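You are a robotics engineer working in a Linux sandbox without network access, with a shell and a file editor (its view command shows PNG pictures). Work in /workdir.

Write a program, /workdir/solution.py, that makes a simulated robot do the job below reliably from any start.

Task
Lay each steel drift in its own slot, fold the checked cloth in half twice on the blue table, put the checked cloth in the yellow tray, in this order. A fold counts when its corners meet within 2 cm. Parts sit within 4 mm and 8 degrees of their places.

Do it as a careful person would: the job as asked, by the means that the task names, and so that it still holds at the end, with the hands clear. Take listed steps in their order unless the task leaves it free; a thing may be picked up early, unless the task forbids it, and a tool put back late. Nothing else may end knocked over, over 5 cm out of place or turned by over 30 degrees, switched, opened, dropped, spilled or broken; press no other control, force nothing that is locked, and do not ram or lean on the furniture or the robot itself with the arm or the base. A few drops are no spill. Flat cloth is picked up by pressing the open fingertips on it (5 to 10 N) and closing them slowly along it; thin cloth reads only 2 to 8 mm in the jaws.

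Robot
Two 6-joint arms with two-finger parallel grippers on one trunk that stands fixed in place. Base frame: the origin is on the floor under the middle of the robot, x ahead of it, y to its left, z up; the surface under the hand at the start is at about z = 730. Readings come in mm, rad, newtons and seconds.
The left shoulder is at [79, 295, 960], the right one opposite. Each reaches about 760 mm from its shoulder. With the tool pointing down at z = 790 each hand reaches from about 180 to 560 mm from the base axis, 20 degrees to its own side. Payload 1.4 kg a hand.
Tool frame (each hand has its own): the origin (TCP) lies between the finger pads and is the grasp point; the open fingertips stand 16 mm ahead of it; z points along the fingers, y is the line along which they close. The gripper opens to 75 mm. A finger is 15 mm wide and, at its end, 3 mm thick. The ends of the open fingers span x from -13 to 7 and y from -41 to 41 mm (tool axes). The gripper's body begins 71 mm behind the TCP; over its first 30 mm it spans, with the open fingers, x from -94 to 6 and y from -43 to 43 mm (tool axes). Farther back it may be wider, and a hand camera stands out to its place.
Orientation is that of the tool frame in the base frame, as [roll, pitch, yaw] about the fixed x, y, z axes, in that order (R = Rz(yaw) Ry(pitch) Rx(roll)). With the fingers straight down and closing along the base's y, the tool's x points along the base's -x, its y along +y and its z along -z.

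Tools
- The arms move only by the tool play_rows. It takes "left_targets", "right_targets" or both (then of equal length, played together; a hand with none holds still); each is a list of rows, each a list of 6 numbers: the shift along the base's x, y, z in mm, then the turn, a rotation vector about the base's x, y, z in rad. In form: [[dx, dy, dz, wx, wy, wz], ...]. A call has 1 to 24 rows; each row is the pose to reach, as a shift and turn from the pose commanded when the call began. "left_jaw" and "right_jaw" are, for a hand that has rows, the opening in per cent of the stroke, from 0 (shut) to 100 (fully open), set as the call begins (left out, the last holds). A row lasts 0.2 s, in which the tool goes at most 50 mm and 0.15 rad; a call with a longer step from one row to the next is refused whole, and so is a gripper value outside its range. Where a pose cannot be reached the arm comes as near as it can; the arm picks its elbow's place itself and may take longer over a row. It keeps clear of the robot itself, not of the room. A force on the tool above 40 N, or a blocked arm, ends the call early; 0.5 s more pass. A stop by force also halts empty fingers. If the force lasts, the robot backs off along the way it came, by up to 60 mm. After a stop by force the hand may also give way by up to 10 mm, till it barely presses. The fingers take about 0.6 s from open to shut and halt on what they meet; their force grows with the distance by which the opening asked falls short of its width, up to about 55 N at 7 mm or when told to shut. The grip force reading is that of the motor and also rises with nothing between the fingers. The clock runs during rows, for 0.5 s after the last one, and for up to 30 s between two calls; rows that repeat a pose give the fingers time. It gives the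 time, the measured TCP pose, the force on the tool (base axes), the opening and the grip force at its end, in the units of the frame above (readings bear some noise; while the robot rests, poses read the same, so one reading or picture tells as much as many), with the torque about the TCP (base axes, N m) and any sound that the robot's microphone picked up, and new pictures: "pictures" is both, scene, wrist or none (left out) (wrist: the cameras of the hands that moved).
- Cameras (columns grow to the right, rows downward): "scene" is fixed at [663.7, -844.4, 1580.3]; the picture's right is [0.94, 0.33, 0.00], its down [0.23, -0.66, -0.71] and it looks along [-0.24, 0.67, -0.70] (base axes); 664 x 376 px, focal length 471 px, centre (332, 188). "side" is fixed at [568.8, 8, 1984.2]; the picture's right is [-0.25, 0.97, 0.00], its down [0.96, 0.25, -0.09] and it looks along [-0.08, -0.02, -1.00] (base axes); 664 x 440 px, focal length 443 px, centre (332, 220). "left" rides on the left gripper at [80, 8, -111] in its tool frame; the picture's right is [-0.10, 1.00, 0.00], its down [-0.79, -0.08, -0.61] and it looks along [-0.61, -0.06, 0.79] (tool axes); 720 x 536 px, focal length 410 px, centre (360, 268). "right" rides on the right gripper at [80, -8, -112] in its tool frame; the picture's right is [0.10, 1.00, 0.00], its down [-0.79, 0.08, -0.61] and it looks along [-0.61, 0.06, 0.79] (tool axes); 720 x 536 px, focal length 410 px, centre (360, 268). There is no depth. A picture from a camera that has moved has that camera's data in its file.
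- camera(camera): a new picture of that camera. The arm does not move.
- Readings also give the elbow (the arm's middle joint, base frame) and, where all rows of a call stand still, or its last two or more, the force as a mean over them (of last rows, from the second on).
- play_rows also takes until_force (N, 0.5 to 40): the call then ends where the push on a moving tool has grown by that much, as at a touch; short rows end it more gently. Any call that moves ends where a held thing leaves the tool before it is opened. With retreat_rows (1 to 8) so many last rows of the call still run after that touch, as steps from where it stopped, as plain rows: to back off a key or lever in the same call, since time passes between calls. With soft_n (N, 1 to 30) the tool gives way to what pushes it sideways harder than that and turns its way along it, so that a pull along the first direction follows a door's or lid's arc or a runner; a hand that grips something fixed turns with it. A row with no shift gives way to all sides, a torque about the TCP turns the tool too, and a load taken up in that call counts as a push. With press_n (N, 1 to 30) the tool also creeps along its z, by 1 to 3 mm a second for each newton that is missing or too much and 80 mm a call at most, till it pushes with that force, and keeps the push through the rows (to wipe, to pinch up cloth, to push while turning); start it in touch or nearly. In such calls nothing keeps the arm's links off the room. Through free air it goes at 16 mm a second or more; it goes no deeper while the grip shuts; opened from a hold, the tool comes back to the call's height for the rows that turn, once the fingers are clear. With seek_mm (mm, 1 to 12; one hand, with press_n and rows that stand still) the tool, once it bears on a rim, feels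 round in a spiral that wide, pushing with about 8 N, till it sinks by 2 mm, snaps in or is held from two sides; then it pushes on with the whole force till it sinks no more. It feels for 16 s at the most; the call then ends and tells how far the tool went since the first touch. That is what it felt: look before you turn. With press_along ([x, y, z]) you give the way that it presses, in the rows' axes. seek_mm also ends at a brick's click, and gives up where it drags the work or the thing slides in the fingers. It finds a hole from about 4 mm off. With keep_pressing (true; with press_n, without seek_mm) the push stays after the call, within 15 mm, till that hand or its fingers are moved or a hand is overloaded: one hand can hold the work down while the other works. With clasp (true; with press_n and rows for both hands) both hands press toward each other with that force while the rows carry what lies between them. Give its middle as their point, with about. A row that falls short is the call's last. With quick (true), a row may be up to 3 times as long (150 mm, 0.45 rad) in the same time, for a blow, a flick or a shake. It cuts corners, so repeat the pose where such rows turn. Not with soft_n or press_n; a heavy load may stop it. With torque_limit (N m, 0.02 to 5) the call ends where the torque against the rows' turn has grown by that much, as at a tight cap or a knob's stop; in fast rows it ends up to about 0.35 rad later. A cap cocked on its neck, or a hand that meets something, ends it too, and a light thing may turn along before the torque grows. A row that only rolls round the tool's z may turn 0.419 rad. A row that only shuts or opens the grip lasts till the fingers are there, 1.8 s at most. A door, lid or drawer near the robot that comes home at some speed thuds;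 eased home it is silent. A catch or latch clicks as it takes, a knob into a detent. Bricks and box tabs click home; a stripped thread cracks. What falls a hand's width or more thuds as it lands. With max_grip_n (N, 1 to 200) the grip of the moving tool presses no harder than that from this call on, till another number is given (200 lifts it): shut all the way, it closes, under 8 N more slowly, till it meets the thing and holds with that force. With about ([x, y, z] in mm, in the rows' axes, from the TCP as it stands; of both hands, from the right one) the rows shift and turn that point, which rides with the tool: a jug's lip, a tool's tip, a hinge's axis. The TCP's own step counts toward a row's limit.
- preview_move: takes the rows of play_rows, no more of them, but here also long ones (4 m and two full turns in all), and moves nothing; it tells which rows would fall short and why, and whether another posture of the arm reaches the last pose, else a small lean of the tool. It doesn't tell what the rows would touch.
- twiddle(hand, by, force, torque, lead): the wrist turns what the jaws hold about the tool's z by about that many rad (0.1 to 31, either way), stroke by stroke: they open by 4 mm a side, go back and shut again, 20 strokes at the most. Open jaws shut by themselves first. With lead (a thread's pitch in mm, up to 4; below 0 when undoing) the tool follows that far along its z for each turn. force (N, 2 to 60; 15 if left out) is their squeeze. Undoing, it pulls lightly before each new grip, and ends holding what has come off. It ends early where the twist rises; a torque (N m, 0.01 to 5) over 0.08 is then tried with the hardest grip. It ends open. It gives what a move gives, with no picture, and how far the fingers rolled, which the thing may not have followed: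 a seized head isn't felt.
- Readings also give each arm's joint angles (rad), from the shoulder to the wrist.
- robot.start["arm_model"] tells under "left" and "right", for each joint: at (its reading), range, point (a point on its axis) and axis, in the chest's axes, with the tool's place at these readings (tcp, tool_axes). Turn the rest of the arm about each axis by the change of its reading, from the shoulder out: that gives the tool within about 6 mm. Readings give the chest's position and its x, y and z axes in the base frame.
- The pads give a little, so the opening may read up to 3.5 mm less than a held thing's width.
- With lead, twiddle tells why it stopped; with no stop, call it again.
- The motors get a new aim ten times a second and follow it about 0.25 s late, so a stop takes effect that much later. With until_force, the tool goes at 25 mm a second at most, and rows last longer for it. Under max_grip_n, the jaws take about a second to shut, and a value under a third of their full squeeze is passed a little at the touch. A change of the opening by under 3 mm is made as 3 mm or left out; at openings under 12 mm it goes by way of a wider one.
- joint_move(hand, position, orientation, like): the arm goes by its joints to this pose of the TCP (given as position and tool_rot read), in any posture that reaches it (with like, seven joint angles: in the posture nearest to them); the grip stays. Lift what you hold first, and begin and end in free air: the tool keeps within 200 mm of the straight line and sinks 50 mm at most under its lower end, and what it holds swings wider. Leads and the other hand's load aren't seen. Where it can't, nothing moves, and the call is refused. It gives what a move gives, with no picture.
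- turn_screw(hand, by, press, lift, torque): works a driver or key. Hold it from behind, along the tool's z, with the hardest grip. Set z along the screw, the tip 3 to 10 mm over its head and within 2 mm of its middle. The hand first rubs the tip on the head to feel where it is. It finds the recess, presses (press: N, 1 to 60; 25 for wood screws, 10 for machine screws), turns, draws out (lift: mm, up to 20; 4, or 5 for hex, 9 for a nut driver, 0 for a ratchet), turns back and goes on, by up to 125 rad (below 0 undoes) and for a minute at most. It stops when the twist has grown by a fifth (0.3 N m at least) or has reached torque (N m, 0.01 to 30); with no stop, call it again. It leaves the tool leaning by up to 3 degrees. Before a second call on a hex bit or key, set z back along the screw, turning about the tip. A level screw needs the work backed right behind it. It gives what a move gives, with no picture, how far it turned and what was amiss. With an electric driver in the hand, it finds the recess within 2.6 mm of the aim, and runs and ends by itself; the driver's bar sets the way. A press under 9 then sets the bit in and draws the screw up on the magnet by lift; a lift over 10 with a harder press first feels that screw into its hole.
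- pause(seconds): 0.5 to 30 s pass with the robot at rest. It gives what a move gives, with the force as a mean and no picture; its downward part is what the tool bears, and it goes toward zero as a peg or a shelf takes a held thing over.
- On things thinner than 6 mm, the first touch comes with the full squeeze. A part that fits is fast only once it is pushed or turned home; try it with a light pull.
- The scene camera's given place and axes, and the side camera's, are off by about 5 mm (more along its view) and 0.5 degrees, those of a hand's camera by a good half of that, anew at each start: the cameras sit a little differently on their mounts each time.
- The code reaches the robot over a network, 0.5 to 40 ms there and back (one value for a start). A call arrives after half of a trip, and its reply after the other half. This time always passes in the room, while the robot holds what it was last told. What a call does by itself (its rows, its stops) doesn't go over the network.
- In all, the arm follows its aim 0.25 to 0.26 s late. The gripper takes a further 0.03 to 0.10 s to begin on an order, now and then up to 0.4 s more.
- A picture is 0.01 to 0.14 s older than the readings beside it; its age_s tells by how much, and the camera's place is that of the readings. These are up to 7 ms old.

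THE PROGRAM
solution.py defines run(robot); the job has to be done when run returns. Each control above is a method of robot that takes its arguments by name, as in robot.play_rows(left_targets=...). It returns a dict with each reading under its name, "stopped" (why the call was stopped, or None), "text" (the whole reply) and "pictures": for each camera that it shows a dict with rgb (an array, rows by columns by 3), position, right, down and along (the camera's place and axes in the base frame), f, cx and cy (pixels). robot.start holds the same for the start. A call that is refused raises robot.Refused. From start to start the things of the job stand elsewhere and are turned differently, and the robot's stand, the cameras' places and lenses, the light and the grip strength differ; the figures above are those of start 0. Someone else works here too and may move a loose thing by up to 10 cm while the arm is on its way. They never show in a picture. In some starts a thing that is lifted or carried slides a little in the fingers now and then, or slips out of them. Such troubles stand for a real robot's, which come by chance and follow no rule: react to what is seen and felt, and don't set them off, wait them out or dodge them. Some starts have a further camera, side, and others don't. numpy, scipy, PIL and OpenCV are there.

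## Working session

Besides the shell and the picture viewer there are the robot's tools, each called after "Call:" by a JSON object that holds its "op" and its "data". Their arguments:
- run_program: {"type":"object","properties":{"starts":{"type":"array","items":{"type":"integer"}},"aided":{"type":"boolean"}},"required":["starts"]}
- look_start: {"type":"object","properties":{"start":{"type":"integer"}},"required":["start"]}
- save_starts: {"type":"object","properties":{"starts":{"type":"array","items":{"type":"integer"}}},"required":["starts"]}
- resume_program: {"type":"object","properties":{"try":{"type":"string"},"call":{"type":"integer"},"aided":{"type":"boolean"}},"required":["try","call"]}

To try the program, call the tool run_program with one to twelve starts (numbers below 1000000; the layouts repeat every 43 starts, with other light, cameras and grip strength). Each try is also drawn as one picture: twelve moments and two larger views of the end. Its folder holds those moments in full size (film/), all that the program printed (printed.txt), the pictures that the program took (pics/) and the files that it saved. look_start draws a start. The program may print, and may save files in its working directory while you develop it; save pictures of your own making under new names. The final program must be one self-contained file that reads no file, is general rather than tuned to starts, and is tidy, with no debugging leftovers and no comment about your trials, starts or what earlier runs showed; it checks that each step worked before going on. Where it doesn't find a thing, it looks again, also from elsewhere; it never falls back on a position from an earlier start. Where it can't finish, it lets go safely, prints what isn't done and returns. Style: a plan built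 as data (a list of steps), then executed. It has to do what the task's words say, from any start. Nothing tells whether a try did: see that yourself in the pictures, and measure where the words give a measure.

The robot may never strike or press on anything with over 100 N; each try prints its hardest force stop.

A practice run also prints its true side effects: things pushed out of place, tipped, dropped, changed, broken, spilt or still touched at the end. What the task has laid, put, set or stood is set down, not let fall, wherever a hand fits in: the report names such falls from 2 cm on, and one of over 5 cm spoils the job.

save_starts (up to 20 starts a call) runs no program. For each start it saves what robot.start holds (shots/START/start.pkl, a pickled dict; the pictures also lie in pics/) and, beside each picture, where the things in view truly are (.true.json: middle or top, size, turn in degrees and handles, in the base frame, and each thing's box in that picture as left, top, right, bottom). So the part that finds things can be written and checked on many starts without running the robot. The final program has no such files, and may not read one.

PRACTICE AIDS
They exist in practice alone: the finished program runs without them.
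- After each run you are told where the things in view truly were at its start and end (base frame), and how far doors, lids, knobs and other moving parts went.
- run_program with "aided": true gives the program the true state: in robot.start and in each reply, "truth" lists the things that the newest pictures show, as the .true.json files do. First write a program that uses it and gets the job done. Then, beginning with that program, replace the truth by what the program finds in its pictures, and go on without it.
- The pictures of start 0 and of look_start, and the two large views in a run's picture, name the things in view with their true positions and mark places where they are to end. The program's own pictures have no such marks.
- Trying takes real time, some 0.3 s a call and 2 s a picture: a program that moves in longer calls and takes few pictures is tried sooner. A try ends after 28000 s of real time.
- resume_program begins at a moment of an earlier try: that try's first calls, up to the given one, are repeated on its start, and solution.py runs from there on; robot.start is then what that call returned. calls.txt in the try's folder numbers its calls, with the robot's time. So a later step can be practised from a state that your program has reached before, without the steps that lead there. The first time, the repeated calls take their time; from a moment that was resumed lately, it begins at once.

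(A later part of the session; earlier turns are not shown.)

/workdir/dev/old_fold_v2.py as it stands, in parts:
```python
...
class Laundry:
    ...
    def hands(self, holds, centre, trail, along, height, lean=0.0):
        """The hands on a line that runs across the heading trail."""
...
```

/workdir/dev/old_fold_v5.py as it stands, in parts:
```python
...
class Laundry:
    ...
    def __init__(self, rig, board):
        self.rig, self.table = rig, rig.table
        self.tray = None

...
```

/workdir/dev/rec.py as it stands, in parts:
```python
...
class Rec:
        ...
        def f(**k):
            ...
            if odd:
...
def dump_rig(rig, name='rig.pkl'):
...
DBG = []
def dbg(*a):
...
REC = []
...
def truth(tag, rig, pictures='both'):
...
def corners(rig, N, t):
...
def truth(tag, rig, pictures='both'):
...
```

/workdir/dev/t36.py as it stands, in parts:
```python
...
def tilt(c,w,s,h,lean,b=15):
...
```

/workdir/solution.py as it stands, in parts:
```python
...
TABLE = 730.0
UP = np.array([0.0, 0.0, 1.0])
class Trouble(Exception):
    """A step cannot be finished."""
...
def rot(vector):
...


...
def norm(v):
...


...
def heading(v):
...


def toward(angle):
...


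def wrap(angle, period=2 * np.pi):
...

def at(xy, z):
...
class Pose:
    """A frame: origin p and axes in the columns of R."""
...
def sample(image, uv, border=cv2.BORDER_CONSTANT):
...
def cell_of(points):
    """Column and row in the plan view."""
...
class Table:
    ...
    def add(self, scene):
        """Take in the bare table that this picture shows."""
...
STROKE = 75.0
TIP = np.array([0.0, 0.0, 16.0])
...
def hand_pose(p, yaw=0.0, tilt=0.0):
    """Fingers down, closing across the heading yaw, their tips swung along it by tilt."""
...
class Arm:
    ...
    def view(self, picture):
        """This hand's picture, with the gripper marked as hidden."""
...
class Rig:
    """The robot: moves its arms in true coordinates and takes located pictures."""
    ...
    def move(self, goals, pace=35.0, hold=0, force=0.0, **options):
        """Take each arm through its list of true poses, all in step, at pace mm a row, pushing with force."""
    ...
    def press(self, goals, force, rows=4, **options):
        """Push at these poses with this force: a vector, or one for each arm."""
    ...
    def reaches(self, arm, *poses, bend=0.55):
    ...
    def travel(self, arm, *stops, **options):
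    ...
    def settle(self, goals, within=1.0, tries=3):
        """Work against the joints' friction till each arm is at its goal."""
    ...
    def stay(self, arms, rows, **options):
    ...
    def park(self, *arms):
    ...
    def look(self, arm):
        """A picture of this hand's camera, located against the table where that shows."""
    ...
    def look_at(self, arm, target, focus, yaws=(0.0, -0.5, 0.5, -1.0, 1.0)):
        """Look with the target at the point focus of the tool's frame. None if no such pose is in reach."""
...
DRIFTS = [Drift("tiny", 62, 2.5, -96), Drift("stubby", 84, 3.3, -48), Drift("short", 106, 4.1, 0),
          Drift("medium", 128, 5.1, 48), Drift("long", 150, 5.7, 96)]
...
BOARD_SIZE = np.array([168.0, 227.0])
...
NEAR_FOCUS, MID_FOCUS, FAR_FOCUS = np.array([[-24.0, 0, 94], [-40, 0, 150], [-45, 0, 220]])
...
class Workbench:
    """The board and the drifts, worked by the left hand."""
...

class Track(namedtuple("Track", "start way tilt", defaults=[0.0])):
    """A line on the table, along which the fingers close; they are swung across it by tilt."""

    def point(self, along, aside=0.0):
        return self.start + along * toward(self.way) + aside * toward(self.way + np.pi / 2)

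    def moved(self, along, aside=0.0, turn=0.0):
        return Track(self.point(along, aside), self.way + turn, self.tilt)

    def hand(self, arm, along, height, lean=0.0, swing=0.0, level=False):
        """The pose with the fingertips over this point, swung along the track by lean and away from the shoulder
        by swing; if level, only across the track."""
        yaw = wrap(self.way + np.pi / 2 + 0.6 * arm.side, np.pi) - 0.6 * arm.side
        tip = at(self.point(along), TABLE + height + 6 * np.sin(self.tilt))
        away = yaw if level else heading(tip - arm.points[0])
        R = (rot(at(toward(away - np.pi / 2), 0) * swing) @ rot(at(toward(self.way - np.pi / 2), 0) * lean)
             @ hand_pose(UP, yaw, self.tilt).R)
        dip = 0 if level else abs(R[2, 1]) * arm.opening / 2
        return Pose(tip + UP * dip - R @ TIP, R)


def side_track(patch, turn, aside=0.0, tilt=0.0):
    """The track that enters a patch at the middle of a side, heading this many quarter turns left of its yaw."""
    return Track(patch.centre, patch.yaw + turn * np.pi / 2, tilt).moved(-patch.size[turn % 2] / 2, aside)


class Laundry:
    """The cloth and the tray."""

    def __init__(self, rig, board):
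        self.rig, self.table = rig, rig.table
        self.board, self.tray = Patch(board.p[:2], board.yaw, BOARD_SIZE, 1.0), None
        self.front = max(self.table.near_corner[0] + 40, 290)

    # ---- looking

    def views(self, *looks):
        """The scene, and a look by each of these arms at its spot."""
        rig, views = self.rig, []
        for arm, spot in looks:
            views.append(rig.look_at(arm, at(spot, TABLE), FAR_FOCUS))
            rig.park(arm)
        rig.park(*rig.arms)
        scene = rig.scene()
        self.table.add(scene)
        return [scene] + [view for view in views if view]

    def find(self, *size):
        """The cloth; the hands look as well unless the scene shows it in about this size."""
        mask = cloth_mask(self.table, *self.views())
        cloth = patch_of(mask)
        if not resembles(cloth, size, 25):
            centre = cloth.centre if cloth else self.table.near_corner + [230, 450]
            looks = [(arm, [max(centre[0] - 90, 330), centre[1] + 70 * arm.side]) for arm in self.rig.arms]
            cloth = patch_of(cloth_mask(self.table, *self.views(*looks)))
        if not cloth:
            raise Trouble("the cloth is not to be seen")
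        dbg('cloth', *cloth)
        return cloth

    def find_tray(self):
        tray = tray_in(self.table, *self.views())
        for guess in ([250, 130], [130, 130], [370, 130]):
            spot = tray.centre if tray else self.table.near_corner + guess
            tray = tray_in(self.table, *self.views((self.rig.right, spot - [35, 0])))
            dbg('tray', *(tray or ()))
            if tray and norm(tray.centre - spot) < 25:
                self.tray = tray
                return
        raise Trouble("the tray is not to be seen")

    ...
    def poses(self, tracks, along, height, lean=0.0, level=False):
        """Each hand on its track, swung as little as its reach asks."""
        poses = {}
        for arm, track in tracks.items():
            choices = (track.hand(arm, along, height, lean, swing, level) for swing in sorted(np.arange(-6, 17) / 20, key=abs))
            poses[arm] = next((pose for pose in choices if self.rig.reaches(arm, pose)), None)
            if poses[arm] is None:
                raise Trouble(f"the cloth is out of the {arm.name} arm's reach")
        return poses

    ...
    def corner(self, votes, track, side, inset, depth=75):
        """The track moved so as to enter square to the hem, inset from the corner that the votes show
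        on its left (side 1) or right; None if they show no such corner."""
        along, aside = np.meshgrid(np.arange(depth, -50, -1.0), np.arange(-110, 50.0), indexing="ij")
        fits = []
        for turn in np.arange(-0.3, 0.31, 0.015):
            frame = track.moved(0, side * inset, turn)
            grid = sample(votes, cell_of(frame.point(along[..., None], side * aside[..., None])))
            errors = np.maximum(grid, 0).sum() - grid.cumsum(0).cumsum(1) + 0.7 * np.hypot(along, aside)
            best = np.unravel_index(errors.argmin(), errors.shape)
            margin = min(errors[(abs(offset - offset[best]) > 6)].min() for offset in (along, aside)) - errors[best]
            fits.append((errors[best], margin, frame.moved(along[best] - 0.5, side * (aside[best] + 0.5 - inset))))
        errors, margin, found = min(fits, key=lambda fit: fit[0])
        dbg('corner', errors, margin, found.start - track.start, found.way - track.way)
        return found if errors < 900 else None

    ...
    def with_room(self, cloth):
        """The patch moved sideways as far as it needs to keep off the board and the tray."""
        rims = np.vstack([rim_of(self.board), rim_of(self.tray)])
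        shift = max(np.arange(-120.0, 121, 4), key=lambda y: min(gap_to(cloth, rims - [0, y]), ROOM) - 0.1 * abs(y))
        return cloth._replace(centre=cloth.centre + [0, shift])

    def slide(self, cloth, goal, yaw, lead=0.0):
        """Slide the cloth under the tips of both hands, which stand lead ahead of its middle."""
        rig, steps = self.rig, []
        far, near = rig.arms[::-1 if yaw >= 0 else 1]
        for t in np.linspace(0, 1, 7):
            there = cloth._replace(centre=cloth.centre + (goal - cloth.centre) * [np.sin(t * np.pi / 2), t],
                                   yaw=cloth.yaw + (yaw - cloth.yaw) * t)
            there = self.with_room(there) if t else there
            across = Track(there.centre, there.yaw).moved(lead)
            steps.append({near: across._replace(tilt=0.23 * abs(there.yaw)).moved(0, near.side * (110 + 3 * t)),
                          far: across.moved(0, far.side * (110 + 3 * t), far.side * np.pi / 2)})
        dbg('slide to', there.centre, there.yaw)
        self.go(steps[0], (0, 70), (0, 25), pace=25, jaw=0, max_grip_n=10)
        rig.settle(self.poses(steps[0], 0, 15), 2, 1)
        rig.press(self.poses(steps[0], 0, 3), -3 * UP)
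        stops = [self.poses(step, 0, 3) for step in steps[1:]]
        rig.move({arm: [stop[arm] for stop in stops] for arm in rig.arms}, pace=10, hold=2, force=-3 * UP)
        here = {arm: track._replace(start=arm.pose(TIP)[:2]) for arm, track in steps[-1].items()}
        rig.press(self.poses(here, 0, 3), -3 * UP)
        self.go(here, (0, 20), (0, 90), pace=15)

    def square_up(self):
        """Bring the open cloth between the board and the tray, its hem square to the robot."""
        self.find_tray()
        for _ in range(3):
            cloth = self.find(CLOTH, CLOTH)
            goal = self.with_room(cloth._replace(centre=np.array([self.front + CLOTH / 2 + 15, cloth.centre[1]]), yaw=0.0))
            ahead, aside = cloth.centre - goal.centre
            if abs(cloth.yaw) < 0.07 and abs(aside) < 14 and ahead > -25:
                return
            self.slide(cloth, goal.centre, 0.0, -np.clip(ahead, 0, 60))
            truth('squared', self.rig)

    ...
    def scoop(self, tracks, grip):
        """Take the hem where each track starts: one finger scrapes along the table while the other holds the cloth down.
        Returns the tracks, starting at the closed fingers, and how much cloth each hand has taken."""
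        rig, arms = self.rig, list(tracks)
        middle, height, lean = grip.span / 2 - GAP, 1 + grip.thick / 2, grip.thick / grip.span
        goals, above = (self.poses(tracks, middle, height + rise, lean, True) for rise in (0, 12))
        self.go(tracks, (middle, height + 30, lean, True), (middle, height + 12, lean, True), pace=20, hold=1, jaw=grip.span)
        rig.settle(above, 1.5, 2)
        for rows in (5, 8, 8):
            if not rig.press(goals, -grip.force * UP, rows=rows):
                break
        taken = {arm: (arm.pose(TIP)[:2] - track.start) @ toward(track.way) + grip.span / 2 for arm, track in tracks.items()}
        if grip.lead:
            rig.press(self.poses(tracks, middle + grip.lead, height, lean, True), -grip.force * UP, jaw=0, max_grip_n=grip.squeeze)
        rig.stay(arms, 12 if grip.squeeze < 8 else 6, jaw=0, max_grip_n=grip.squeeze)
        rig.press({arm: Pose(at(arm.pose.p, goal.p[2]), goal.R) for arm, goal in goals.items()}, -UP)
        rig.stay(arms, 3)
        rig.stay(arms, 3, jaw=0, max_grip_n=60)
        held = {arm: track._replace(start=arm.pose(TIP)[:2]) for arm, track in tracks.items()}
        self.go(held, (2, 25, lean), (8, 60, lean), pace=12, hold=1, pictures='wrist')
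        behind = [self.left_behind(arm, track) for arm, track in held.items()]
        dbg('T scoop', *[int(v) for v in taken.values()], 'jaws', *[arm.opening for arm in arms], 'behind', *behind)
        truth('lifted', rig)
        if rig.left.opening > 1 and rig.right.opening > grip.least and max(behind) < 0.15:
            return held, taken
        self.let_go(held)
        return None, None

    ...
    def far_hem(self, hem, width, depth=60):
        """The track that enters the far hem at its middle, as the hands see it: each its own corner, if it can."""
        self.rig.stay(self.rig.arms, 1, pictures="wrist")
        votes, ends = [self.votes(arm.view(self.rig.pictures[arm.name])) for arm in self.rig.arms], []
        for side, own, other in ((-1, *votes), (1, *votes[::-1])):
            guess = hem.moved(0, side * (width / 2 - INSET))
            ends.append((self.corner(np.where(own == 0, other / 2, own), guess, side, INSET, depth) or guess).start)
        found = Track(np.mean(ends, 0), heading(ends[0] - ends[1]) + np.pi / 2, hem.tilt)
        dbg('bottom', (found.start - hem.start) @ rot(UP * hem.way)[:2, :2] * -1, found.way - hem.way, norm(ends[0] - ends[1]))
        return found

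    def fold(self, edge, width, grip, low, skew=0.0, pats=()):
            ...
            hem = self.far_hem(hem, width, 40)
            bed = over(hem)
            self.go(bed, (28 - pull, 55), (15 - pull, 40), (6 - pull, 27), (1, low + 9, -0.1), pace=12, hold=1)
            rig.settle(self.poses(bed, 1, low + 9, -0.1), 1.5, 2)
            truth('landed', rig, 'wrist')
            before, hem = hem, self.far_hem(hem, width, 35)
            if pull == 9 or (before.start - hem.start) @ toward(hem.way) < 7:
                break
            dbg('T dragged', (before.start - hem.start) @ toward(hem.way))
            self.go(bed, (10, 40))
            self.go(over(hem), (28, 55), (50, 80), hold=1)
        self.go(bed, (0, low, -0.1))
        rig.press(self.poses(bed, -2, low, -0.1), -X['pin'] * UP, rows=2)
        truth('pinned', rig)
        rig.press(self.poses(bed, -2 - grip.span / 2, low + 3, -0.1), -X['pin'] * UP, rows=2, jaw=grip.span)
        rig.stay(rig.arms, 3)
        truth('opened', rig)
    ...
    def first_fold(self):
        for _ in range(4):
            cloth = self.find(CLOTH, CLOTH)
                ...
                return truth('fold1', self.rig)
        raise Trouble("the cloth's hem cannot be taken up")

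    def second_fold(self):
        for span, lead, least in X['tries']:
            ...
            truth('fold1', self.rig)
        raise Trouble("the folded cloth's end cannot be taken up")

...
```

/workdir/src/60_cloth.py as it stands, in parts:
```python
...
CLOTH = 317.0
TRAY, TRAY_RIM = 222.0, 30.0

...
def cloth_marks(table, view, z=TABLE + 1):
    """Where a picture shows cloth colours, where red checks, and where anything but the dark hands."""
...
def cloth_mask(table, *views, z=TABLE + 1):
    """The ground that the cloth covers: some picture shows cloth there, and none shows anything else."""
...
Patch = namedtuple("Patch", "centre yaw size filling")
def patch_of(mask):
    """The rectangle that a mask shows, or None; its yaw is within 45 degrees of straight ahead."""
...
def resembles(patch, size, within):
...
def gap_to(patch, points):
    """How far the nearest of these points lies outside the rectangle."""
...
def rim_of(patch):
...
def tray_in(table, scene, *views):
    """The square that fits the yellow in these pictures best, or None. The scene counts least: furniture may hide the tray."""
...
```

```bash
cd /workdir; cp src/65_fold.py dev/old_fold_v9.py; cat > src/65_fold.py <<'E'


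# ---------------------------------------------------------------- folding

INSET, GAP, ROOM = 22.0, 9.0, 25.0
SPAN = 60.0
STRIP_YAW = -1.3
OPEN, STRIP, PACKET = np.array([[1, 1], [0.5, 1], [0.5, 0.5]]) * CLOTH

# How a hem is taken and laid: its thickness, the hands' tilt, their push on the table, the first squeeze, how far they
# advance as they close, the right jaw's reading with every layer in it, the height and the sideways allowance
# at which the hem is laid, and where it is patted flat.
Hem = namedtuple("Hem", "thick tilt force squeeze lead full low skew pats")
SINGLE_HEM = Hem(thick=1, tilt=0.0, force=9, squeeze=7, lead=0, full=1.0, low=3, skew=-5, pats=())
DOUBLE_HEM = Hem(thick=3, tilt=0.47, force=11, squeeze=60, lead=22, full=5.3, low=7, skew=0, pats=(18, 33))


class Track(namedtuple("Track", "start way tilt", defaults=[0.0])):
    """A line on the table, along which the fingers close; they are swung across it by tilt."""

    def point(self, along, aside=0.0):
        return self.start + along * toward(self.way) + aside * toward(self.way + np.pi / 2)

    def moved(self, along, aside=0.0, turn=0.0):
        return Track(self.point(along, aside), self.way + turn, self.tilt)

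    def under(self, arm):
        """The track moved so as to start at this arm's fingertips."""
        return self._replace(start=arm.pose(TIP)[:2])

    def hand(self, arm, along, height, lean=0.0, swing=0.0, level=False):
        """The pose with the fingertips over this point, swung along the track by lean and away from the shoulder
        by swing; if level, only across the track."""
        yaw = wrap(self.way + np.pi / 2 + 0.6 * arm.side, np.pi) - 0.6 * arm.side
        tip = at(self.point(along), TABLE + height + 6 * np.sin(self.tilt))
        away = yaw if level else heading(tip - arm.points[0])
        R = (rot(at(toward(away - np.pi / 2), 0) * swing) @ rot(at(toward(self.way - np.pi / 2), 0) * lean)
             @ hand_pose(UP, yaw, self.tilt).R)
        dip = 0 if level else abs(R[2, 1]) * arm.opening / 2
        return Pose(tip + UP * dip - R @ TIP, R)


def side_track(patch, turn, tilt=0.0):
    """The track that enters a patch at the middle of a side, heading this many quarter turns left of its yaw."""
    return Track(patch.centre, patch.yaw + turn * np.pi / 2, tilt).moved(-patch.size[turn % 2] / 2)


def under_hands(tracks):
    return {arm: track.under(arm) for arm, track in tracks.items()}


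class Laundry:
    """The cloth and the tray."""

    def __init__(self, rig, bench):
        self.rig, self.bench = rig, bench
        self.tray = None

    @property
    def front(self):
        """How near the robot a hem may lie."""
        return max(self.rig.table.near_corner[0] + 40, 290)

    # ---- looking

    def views(self, *looks):
        """The scene, and a look by each of these arms at its spot."""
        rig, views = self.rig, []
        for arm, spot in looks:
            views.append(rig.look_at(arm, at(spot, TABLE), FAR_FOCUS))
            rig.park(arm)
        rig.park(*rig.arms)
        scene = rig.scene()
        rig.table.add(scene)
        return [scene] + [view for view in views if view]

    def find(self, *sizes):
        """The cloth; the hands look as well unless the scene shows it in about one of these sizes."""
        table = self.rig.table
        cloth = patch_of(cloth_mask(table, *self.views()))
        if not any(resembles(cloth, size, 25) for size in sizes):
            centre = cloth.centre if cloth else table.near_corner + [230, 450]
            looks = [(arm, [max(centre[0] - 90, 330), centre[1] + 70 * arm.side]) for arm in self.rig.arms]
            cloth = patch_of(cloth_mask(table, *self.views(*looks)))
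        if not cloth:
            raise Trouble("the cloth is not to be seen")
        dbg('cloth', *cloth)
        return cloth

    def find_tray(self):
        table = self.rig.table
        tray = tray_in(table, *self.views())
        for guess in ([250, 130], [130, 130], [370, 130]):
            spot = tray.centre if tray else table.near_corner + guess
            tray = tray_in(table, *self.views((self.rig.right, spot - [35, 0])))
            dbg('tray', *(tray or ()))
            if tray and norm(tray.centre - spot) < 25:
                self.tray = tray
                return
        raise Trouble("the tray is not to be seen")

    def votes(self, view):
        """A plan view that is 1 where the picture shows cloth, and -1 where it shows anything else."""
        cloth, _, shown = cloth_marks(self.rig.table, view, TABLE + 2)
        return (shown * (2.0 * cloth - 1)).astype(np.float32)

    @staticmethod
    def corner(votes, track, side, depth=75):
        """The track moved so as to enter square to the hem, inset from the corner that the votes show
        on its left (side 1) or right; None if they show no such corner."""
        along, aside = np.meshgrid(np.arange(depth, -50, -1.0), np.arange(-110, 50.0), indexing="ij")
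        fits = []
        for turn in np.arange(-0.3, 0.31, 0.015):
            frame = track.moved(0, side * INSET, turn)
            grid = sample(votes, cell_of(frame.point(along[..., None], side * aside[..., None])))
            errors = np.maximum(grid, 0).sum() - grid.cumsum(0).cumsum(1) + 0.7 * np.hypot(along, aside)
            best = np.unravel_index(errors.argmin(), errors.shape)
            fits.append((errors[best], frame.moved(along[best] - 0.5, side * (aside[best] + 0.5 - INSET))))
        errors, found = min(fits, key=lambda fit: fit[0])
        dbg('corner', errors, found.start - track.start, found.way - track.way)
        return found if errors < 900 else None

    def far_hem(self, far, width, depth):
        """The track that enters the far hem at its middle, as the hands see it: each its own corner, if it can."""
        self.rig.stay(self.rig.arms, 1, pictures="wrist")
        votes, ends = [self.votes(arm.view(self.rig.pictures[arm.name])) for arm in self.rig.arms], []
        for side, own, other in ((-1, *votes), (1, *votes[::-1])):
            guess = far.moved(0, side * (width / 2 - INSET))
            ends.append((self.corner(np.where(own == 0, other / 2, own), guess, side, depth) or guess).start)
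        found = Track(np.mean(ends, 0), heading(ends[0] - ends[1]) + np.pi / 2, far.tilt)
        dbg('bottom', (found.start - far.start) @ rot(UP * far.way)[:2, :2] * -1, found.way - far.way, norm(ends[0] - ends[1]))
        return found

    def left_behind(self, arm, track):
        """How much of the ground where a lifted hem lay still shows cloth."""
        votes = self.votes(arm.view(self.rig.pictures[arm.name]))
        along, aside = np.meshgrid(np.arange(-26, -9.0), np.arange(-25, 26.0))
        return sample(np.maximum(votes, 0), cell_of(track.point(along[..., None], aside[..., None]))).mean()

    # ---- moving along tracks

    def poses(self, tracks, along, height, lean=0.0, level=False):
        """Each hand on its track, swung as little as its reach asks."""
        poses = {}
        for arm, track in tracks.items():
            choices = (track.hand(arm, along, height, lean, swing, level)
                       for swing in sorted(np.arange(-6, 17) / 20, key=abs))
            poses[arm] = next((pose for pose in choices if self.rig.reaches(arm, pose)), None)
            if poses[arm] is None:
                raise Trouble(f"the cloth is out of the {arm.name} arm's reach")
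        return poses

    def follow(self, stops, **options):
        return self.rig.move({arm: [stop[arm] for stop in stops] for arm in stops[0]}, **options)

    def go(self, tracks, *rows, pace=15, **options):
        return self.follow([self.poses(tracks, *row) for row in rows], pace=pace, **options)

    # ---- sliding

    def with_room(self, cloth):
        """The patch moved sideways as far as it needs to keep off the board and the tray."""
        board = self.bench.board
        rims = np.vstack([rim_of(Patch(board.p[:2], board.yaw, BOARD_SIZE, 1.0)), rim_of(self.tray)])
        shift = max(np.arange(-120.0, 121, 4), key=lambda y: min(gap_to(cloth, rims - [0, y]), ROOM) - 0.1 * abs(y))
        return cloth._replace(centre=cloth.centre + [0, shift])

    def drag(self, steps, height, force, level=False):
        """Set the fingertips on the cloth, draw them through these tracks and lift them straight off."""
        rig = self.rig
        rig.press(self.poses(steps[0], 0, height, 0, level), -force * UP)
        self.follow([self.poses(step, 0, height, 0, level) for step in steps[1:]], pace=10, hold=2, force=-force * UP)
        here = under_hands(steps[-1])
        rig.press(self.poses(here, 0, height, 0, level), -force * UP)
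        self.go(here, (0, height + 18, 0, level), (0, 90, 0, level))

    def slide(self, cloth, goal, yaw, lead=0.0):
        """Slide the cloth under the tips of both hands, which stand lead ahead of its middle."""
        steps = []
        far, near = self.rig.arms[::-1 if yaw >= 0 else 1]
        for t in np.linspace(0, 1, 7):
            there = cloth._replace(centre=cloth.centre + (goal - cloth.centre) * [np.sin(t * np.pi / 2), t],
                                   yaw=cloth.yaw + (yaw - cloth.yaw) * t)
            there = self.with_room(there) if t else there
            across = Track(there.centre, there.yaw).moved(lead)
            steps.append({near: across._replace(tilt=0.23 * abs(there.yaw)).moved(0, near.side * (110 + 3 * t)),
                          far: across.moved(0, far.side * (110 + 3 * t), far.side * np.pi / 2)})
        dbg('slide to', there.centre, there.yaw)
        self.go(steps[0], (0, 70), (0, 25), pace=25, jaw=0, max_grip_n=10)
        self.rig.settle(self.poses(steps[0], 0, 15), 2, 1)
        self.drag(steps, 3, 3)

    def twist(self, packet, goal, turn, floor=0.0):
        """Slide and turn the folded cloth under the right hand's open fingers."""
        arm = self.rig.right
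        steps = [{arm: Track(packet.centre + (goal - packet.centre) * t, np.pi / 2 + 0.45 + turn * (t - 0.5))}
                 for t in np.linspace(0, 1, 7)]
        self.rig.travel(arm, self.poses(steps[0], 0, 70, 0, True)[arm], jaw=STROKE)
        self.go(steps[0], (0, floor + 30, 0, True), (0, floor + 10, 0, True), hold=1)
        self.drag(steps, floor + 5, 2.5, True)

    def square_up(self, cloth):
        """Bring the open cloth between the board and the tray, its hem square to the robot."""
        for _ in range(3):
            place = np.array([self.front + CLOTH / 2 + 15, cloth.centre[1]])
            goal = self.with_room(cloth._replace(centre=place, yaw=0.0))
            ahead, aside = cloth.centre - goal.centre
            if abs(cloth.yaw) < 0.07 and abs(aside) < 14 and ahead > -25:
                break
            self.slide(cloth, goal.centre, 0.0, -np.clip(ahead, 0, 60))
            cloth = self.find(OPEN)
        return cloth

    def turn_strip(self, strip):
        """Turn the once folded cloth till its right end faces the robot."""
        place = np.array([self.front + 165, 20])
        for _ in range(3):
            if strip.size[0] > strip.size[1]:
                if abs(strip.yaw - np.pi / 2 - STRIP_YAW) < 0.15 and strip.centre[0] > place[0] - 18:
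                    break
                strip = strip._replace(yaw=strip.yaw - np.pi / 2, size=strip.size[::-1])
            self.slide(strip, place, STRIP_YAW)
            truth('fold1', self.rig)
            strip = self.find(STRIP[::-1])
        return strip

    # ---- folding

    def scoop(self, tracks, hem):
        """Take the hem where each track starts: one finger scrapes along the table while the other holds the cloth
        down. Returns the tracks, starting at the closed fingers, and how much cloth each hand has taken."""
        rig, arms = self.rig, self.rig.arms
        middle, height, lean = SPAN / 2 - GAP, 1 + hem.thick / 2, hem.thick / SPAN
        goals, above = (self.poses(tracks, middle, height + rise, lean, True) for rise in (0, 12))
        self.go(tracks, (middle, height + 30, lean, True), (middle, height + 12, lean, True), pace=20, hold=1, jaw=SPAN)
        rig.settle(above, 1.5, 2)
        for rows in (5, 8, 8):
            if not rig.press(goals, -hem.force * UP, rows=rows):
                break
        taken = {arm: (arm.pose(TIP)[:2] - track.start) @ toward(track.way) + SPAN / 2 for arm, track in tracks.items()}
        if hem.lead:
            rig.press(self.poses(tracks, middle + hem.lead, height, lean, True), -hem.force * UP,
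                      jaw=0, max_grip_n=hem.squeeze)
        rig.stay(arms, 12 if hem.squeeze < 8 else 6, jaw=0, max_grip_n=hem.squeeze)
        rig.press({arm: Pose(at(arm.pose.p, goal.p[2]), goal.R) for arm, goal in goals.items()}, -UP)
        rig.stay(arms, 3)
        rig.stay(arms, 3, jaw=0, max_grip_n=60)
        held = under_hands(tracks)
        self.go(held, (2, 25, lean), (8, 60, lean), pace=12, hold=1, pictures="wrist")
        return held, taken

    def take_corners(self, near, width, hem):
        """Lift the near corners. Returns what scoop does, or None if they are not both in the hands."""
        rig = self.rig
        tracks = {arm: near.moved(0, arm.side * (width / 2 - INSET)) for arm in rig.arms}
        for arm, pose in self.poses(tracks, 0, 70, 0.0, True).items():
            rig.travel(arm, pose, jaw=SPAN, max_grip_n=200)
        seen = [self.corner(self.votes(rig.look(arm)), track, arm.side) for arm, track in tracks.items()]
        if not all(seen) or abs(norm(seen[0].start - seen[1].start) + 2 * INSET - width) > 15:
            dbg('T no corners')
            return None
        held, taken = self.scoop({arm: near._replace(start=track.start) for arm, track in zip(rig.arms, seen)}, hem)
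        behind = max(self.left_behind(arm, track) for arm, track in held.items())
        dbg('T scoop', *[int(v) for v in taken.values()], 'jaws', *[arm.opening for arm in rig.arms], 'behind', behind)
        truth('lifted', rig)
        if rig.left.opening > 1 and rig.right.opening > hem.full and behind < 0.15:
            return held, taken
        self.go(held, (0, 30), (-10, 14), pace=12, hold=1)
        rig.stay(rig.arms, 5, jaw=SPAN)
        self.go(held, (-15, 35), (-10, 90))
        truth('fold1', rig)
        return None

    def carry_over(self, near, width, hem, held, taken):
        """Carry the lifted corners to just above the far ones. Returns the tracks that start there."""
        rig = self.rig
        left, right = (held[arm].start for arm in rig.arms)
        half, near = norm(left - right) / 2 + 2, near._replace(start=(left + right) / 2)

        def over(far):
            return {arm: far.moved(taken[arm] - 3 - arm.side * hem.skew * half * 2 / CLOTH, hem.skew - arm.side * half)
                    for arm in rig.arms}

        back = min((max(self.front - 30, 290) - min(left[0], right[0])) / np.cos(near.way), 15)
        self.go({arm: near.moved(0, arm.side * half) for arm in rig.arms}, (back / 2, 100), (back, 150), hold=1)
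        truth('high', rig)
        far = self.far_hem(near.moved(back + 234 - np.mean(list(taken.values())), 0, np.pi), width, 60)
        self.go(over(far), (125, 108), (92, 95), (58, 80), hold=1)
        truth('spread', rig)
        for pull in (0, 5, 9):
            if min(arm.opening for arm in rig.arms) < 1:
                raise Trouble("the cloth has slipped out of the fingers")
            far = self.far_hem(far, width, 40)
            bed = over(far)
            self.go(bed, (28 - pull, 55), (15 - pull, 40), (6 - pull, 27), (1, hem.low + 9, -0.1), pace=12, hold=1)
            rig.settle(self.poses(bed, 1, hem.low + 9, -0.1), 1.5, 2)
            truth('landed', rig)
            before, far = far, self.far_hem(far, width, 35)
            dragged = (before.start - far.start) @ toward(far.way)
            if pull == 9 or dragged < 11:
                return bed
            dbg('T dragged', dragged)
            self.go(bed, (10, 40))
            self.go(over(far), (28, 55), (50, 80), hold=1)

    def lay_hem(self, bed, hem):
        """Let the hem unroll while the near finger pins the cloth down, and pat it flat."""
        rig, low = self.rig, hem.low
        self.go(bed, (0, low, -0.1))
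        rig.press(self.poses(bed, -2, low, -0.1), -4 * UP, rows=2)
        truth('pinned', rig)
        rig.press(self.poses(bed, -2 - SPAN / 2, low + 3, -0.1), -4 * UP, rows=2, jaw=SPAN)
        rig.stay(rig.arms, 3)
        truth('opened', rig)
        here = under_hands(bed)
        rig.press(self.poses(here, 0, low, -0.1), -UP, rows=2)
        rows = [(0, low + 12, -0.1)]
        for ahead in hem.pats:
            rows += [(2 - ahead, low + 14, -0.1)] + [(-ahead, low - 2, -0.1)] * 3 + [(-ahead, low + 14, -0.1)]
        self.go(here, *rows, (rows[-1][0] - 20, low + 25), (rows[-1][0] - 20, 80), pace=12)

    def fold(self, cloth, width, hem):
        """Lay the near corners on the far ones. False if they were not taken, and the cloth is as it was."""
        near = side_track(cloth, 0, hem.tilt)
        grips = self.take_corners(near, width, hem)
        if grips:
            self.lay_hem(self.carry_over(near, width, hem, *grips), hem)
        return bool(grips)

    def check(self, size):
        """The cloth, which must now have about this size."""
        cloth = self.find(size)
        if abs(np.sort(cloth.size) - np.sort(size)).max() > 50:
            raise Trouble("the cloth does not lie folded in half")
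        return cloth

    def first_fold(self):
        for _ in range(4):
            if self.fold(self.square_up(self.find(OPEN)), CLOTH, SINGLE_HEM):
                truth('fold1', self.rig)
                self.cloth = self.check(STRIP)
                return
        raise Trouble("the cloth's hem cannot be taken up")

    def second_fold(self):
        for full in (DOUBLE_HEM.full, DOUBLE_HEM.full, 3.0, 3.0, 3.0):
            strip = self.turn_strip(self.cloth)
            if self.fold(strip, strip.size[1], DOUBLE_HEM._replace(full=full)):
                truth('fold2', self.rig)
                self.cloth = self.check(PACKET)
                return
            self.cloth = self.find(STRIP[::-1])
        raise Trouble("the folded cloth's end cannot be taken up")

    # ---- putting away

    def turn_packet(self):
        """Slide the folded cloth round till its last fold faces the tray."""
        self.find_tray()
        goal = [np.clip(self.tray.centre[0], self.front + 90, 440), self.tray.centre[1] + TRAY / 2 + 135 + CLOTH / 4]
        self.twist(self.cloth, np.array(goal), np.pi / 2 - self.cloth.yaw)
        truth('fold2', self.rig)
        self.cloth = self.check(PACKET)

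    def take_fold(self, packet):
        """Push one finger under the fold that faces the tray, close on it and lift it. True if it is held."""
        rig, arm = self.rig, self.rig.right
        way, lean, span = {arm: side_track(packet, 1)}, 0.96, 50
        ahead, rise = span / 2 * np.cos(lean), (span / 2 + 3) * np.sin(lean)
        rig.travel(arm, self.poses(way, -25, 90, 0.3, True)[arm], jaw=span, max_grip_n=200)
        self.go(way, (ahead - 25, rise + 35, lean, True), (ahead - 22, rise + 8, lean, True), hold=1)
        rig.settle(self.poses(way, ahead - 22, rise + 8, lean, True), 1.5, 2)
        rig.press(self.poses(way, ahead - 20, rise, lean, True), -2 * UP)
        self.go(way, (ahead - 18, rise + 2, lean, True), (ahead + 18, rise + 2, lean, True), pace=8, hold=2)
        rig.press(self.poses(under_hands(way), 4 - ahead, 6, lean, True), -2 * UP, jaw=0, max_grip_n=60)
        rig.stay([arm], 3)
        truth('shut', rig)
        way = under_hands(way)
        self.go(way, (0, 25, lean, True), (-5, 65, 0.8, True), pace=12, hold=1)
        truth('lifted', rig)
        if arm.opening > 1.5:
            return True
        self.go(way, (-5, 40, 0.8, True), (-20, 45, 0.8, True), (-25, 100, 0.3, True), jaw=span)
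        return False

    def lay_in_tray(self):
        """Draw the held cloth over the rim, lay it down and let go."""
        arm = self.rig.right
        bed = Track(self.tray.centre, self.tray.yaw + np.pi / 2).moved(-55)
        swung = self.poses({arm: bed}, 0, 22, 0.1)[arm].R[:2, 2] @ toward(bed.way + np.pi / 2)
        bed, rim = {arm: bed.moved(0, -60 * swung)}, TRAY / 2 + 55
        self.go(bed, (rim + 50, 75, 0.7), (rim - 25, 80, 0.7))
        self.go(bed, (60, 62, 0.45), (10, 35, 0.2), (0, 22, 0.1), pace=12, hold=1)
        truth('laid', self.rig)
        self.rig.stay([arm], 5, jaw=28)
        self.go(bed, (-6, 42, 0.05), (-8, 70), (0, 120), pace=12)

    def put_away(self):
        for _ in range(4):
            if gap_to(self.tray, [self.cloth.centre]) < 0:
                self.twist(self.cloth, self.tray.centre, 0.0, TRAY_FLOOR)
            elif self.take_fold(self.cloth):
                self.lay_in_tray()
            self.cloth = self.find(PACKET)
            truth('end', self.rig)
            if gap_to(self.tray, [self.cloth.centre]) < 40 - TRAY / 2:
                return
        raise Trouble("the cloth will not go into the tray")
E
sed -i 's/^TRAY, TRAY_RIM = 222.0, 30.0/TRAY, TRAY_RIM, TRAY_FLOOR = 222.0, 30.0, 4.0/' src/60_cloth.py
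sed -i 's/        self.tray = None$/        self.tray = self.cloth = None/' src/65_fold.py
cat > src/90_plan.py <<'E'


# ---------------------------------------------------------------- the job

def plan_for(rig):
    """The steps of the job: what each achieves, what does it, and with what."""
    bench = Workbench(rig)
    laundry = Laundry(rig, bench)
    return [
        ("locate the hands on the table", calibrate, rig),
        ("find the board with the slots", bench.find_board),
        *[(f"lay the {drift.name} drift if it lies handy", bench.lay, drift, False) for drift in DRIFTS[::-1]],
        *[(f"see the {drift.name} drift into its slot", bench.lay, drift, True) for drift in DRIFTS[::-1]],
        ("find the tray", laundry.find_tray),
        ("fold the cloth once", laundry.first_fold),
        ("fold the cloth again", laundry.second_fold),
        ("turn the folded cloth to the tray", laundry.turn_packet),
        ("put the cloth in the tray", laundry.put_away),
        ("take the hands clear", rig.park, *rig.arms),
    ]


def give_up(rig):
    """Set down whatever the hands hold and take them clear, as far as that can be done."""
    for action, arm in itertools.product((rig.put_down, rig.park), rig.arms):
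        try:
            action(arm)
        except (Trouble, rig.robot.Refused) as error:
            print(f"The {arm.name} hand stays where it is: {error}.")


def run(robot):
    rig = Rig(robot)
    plan = plan_for(rig)
    for index, (aim, action, *arguments) in enumerate(plan):
        try:
            action(*arguments)
            dbg('step', index, aim)
        except Exception as error:
            dbg('T FAILED', repr(error), traceback.format_exc())
            print(f"Could not {aim}: {error}.")
            give_up(rig)
            print("Not done:", "; ".join(step[0] for step in plan[index:]))
            return
    print("The drifts lie in their slots, and the folded cloth lies in the tray.")
E
cat > dev/full.py <<'E'
import traceback
job = run
E
cat > dev/full2.py <<'E'
def go(R):
    job(R)
    print(*[l.replace(' T ', ' ') for l in DBG if ' T ' in l], sep=' | ')
E
cat > mkfull.sh <<'E'
#!/bin/bash
# development build: final code with its hooks
cd /workdir; cat src/[1-9]*.py dev/full.py dev/rec.py dev/full2.py $1 > solution.py; python3 -m py_compile solution.py
E
cat > mkfinal.sh <<'E'
#!/bin/bash
cd /workdir; cat src/[1-9]*.py | grep -vE '^\s*(dbg|truth)\(' > solution.py; python3 -m py_compile solution.py; grep -nE 'dbg|truth|REC\b|X\[' solution.py; python3 -m pyflakes solution.py 2>/dev/null
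E
chmod +x mk*.sh; ./mkfinal.sh; wc solution.py; ./mkfull.sh; grep -n "dbg(" src/*.py | grep -vE ':\s*dbg\('
```

```text
 1781 10765 87244 solution.py
```

```bash
cd /workdir; python3 - <<'E'
p='src/65_fold.py'; s=open(p).read()
s=s.replace('''            self.cloth = self.find(PACKET)
            truth('end', self.rig)
''','''            view = self.rig.look_at(self.rig.right, at(self.tray.centre - [35, 0], TABLE), FAR_FOCUS)
            seen = view and patch_of(cloth_mask(self.rig.table, view, z=TABLE + 14))
            dbg('T seen', *(seen or ()), 'off', (seen.centre - self.tray.centre) if seen else None)
            self.cloth = seen if seen and gap_to(self.tray, [seen.centre]) < 0 else self.find(PACKET)
            truth('end', self.rig)
''')
open(p,'w').write(s)
E
cat > dev/full2.py <<'E'
_plan_for = plan_for
def plan_for(rig):
    plan = _plan_for(rig); C = plan[-2][1].__self__; out = []
    def wrapd(i, f):
        def g(*a):
            f(*a)
            if i >= 12: dump_rig(rig, f'step{i}.pkl'); pickle.dump((C.tray and tuple(C.tray), C.cloth and tuple(C.cloth)), open(f'state{i}.pkl', 'wb'))
            if i == 1: dbg('board', C.bench.board.p, C.bench.board.yaw)
        return g
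    return [(s[0], wrapd(i, s[1]), *s[2:]) for i, s in enumerate(plan) if i not in SKIP]
SKIP = ()
def go(R):
    job(R)
    print(*[l.replace(' T ', ' ')[:300] for l in DBG if ' T ' in l], sep=' | ')
E
./mkfull.sh
```

```text
(no output)
```

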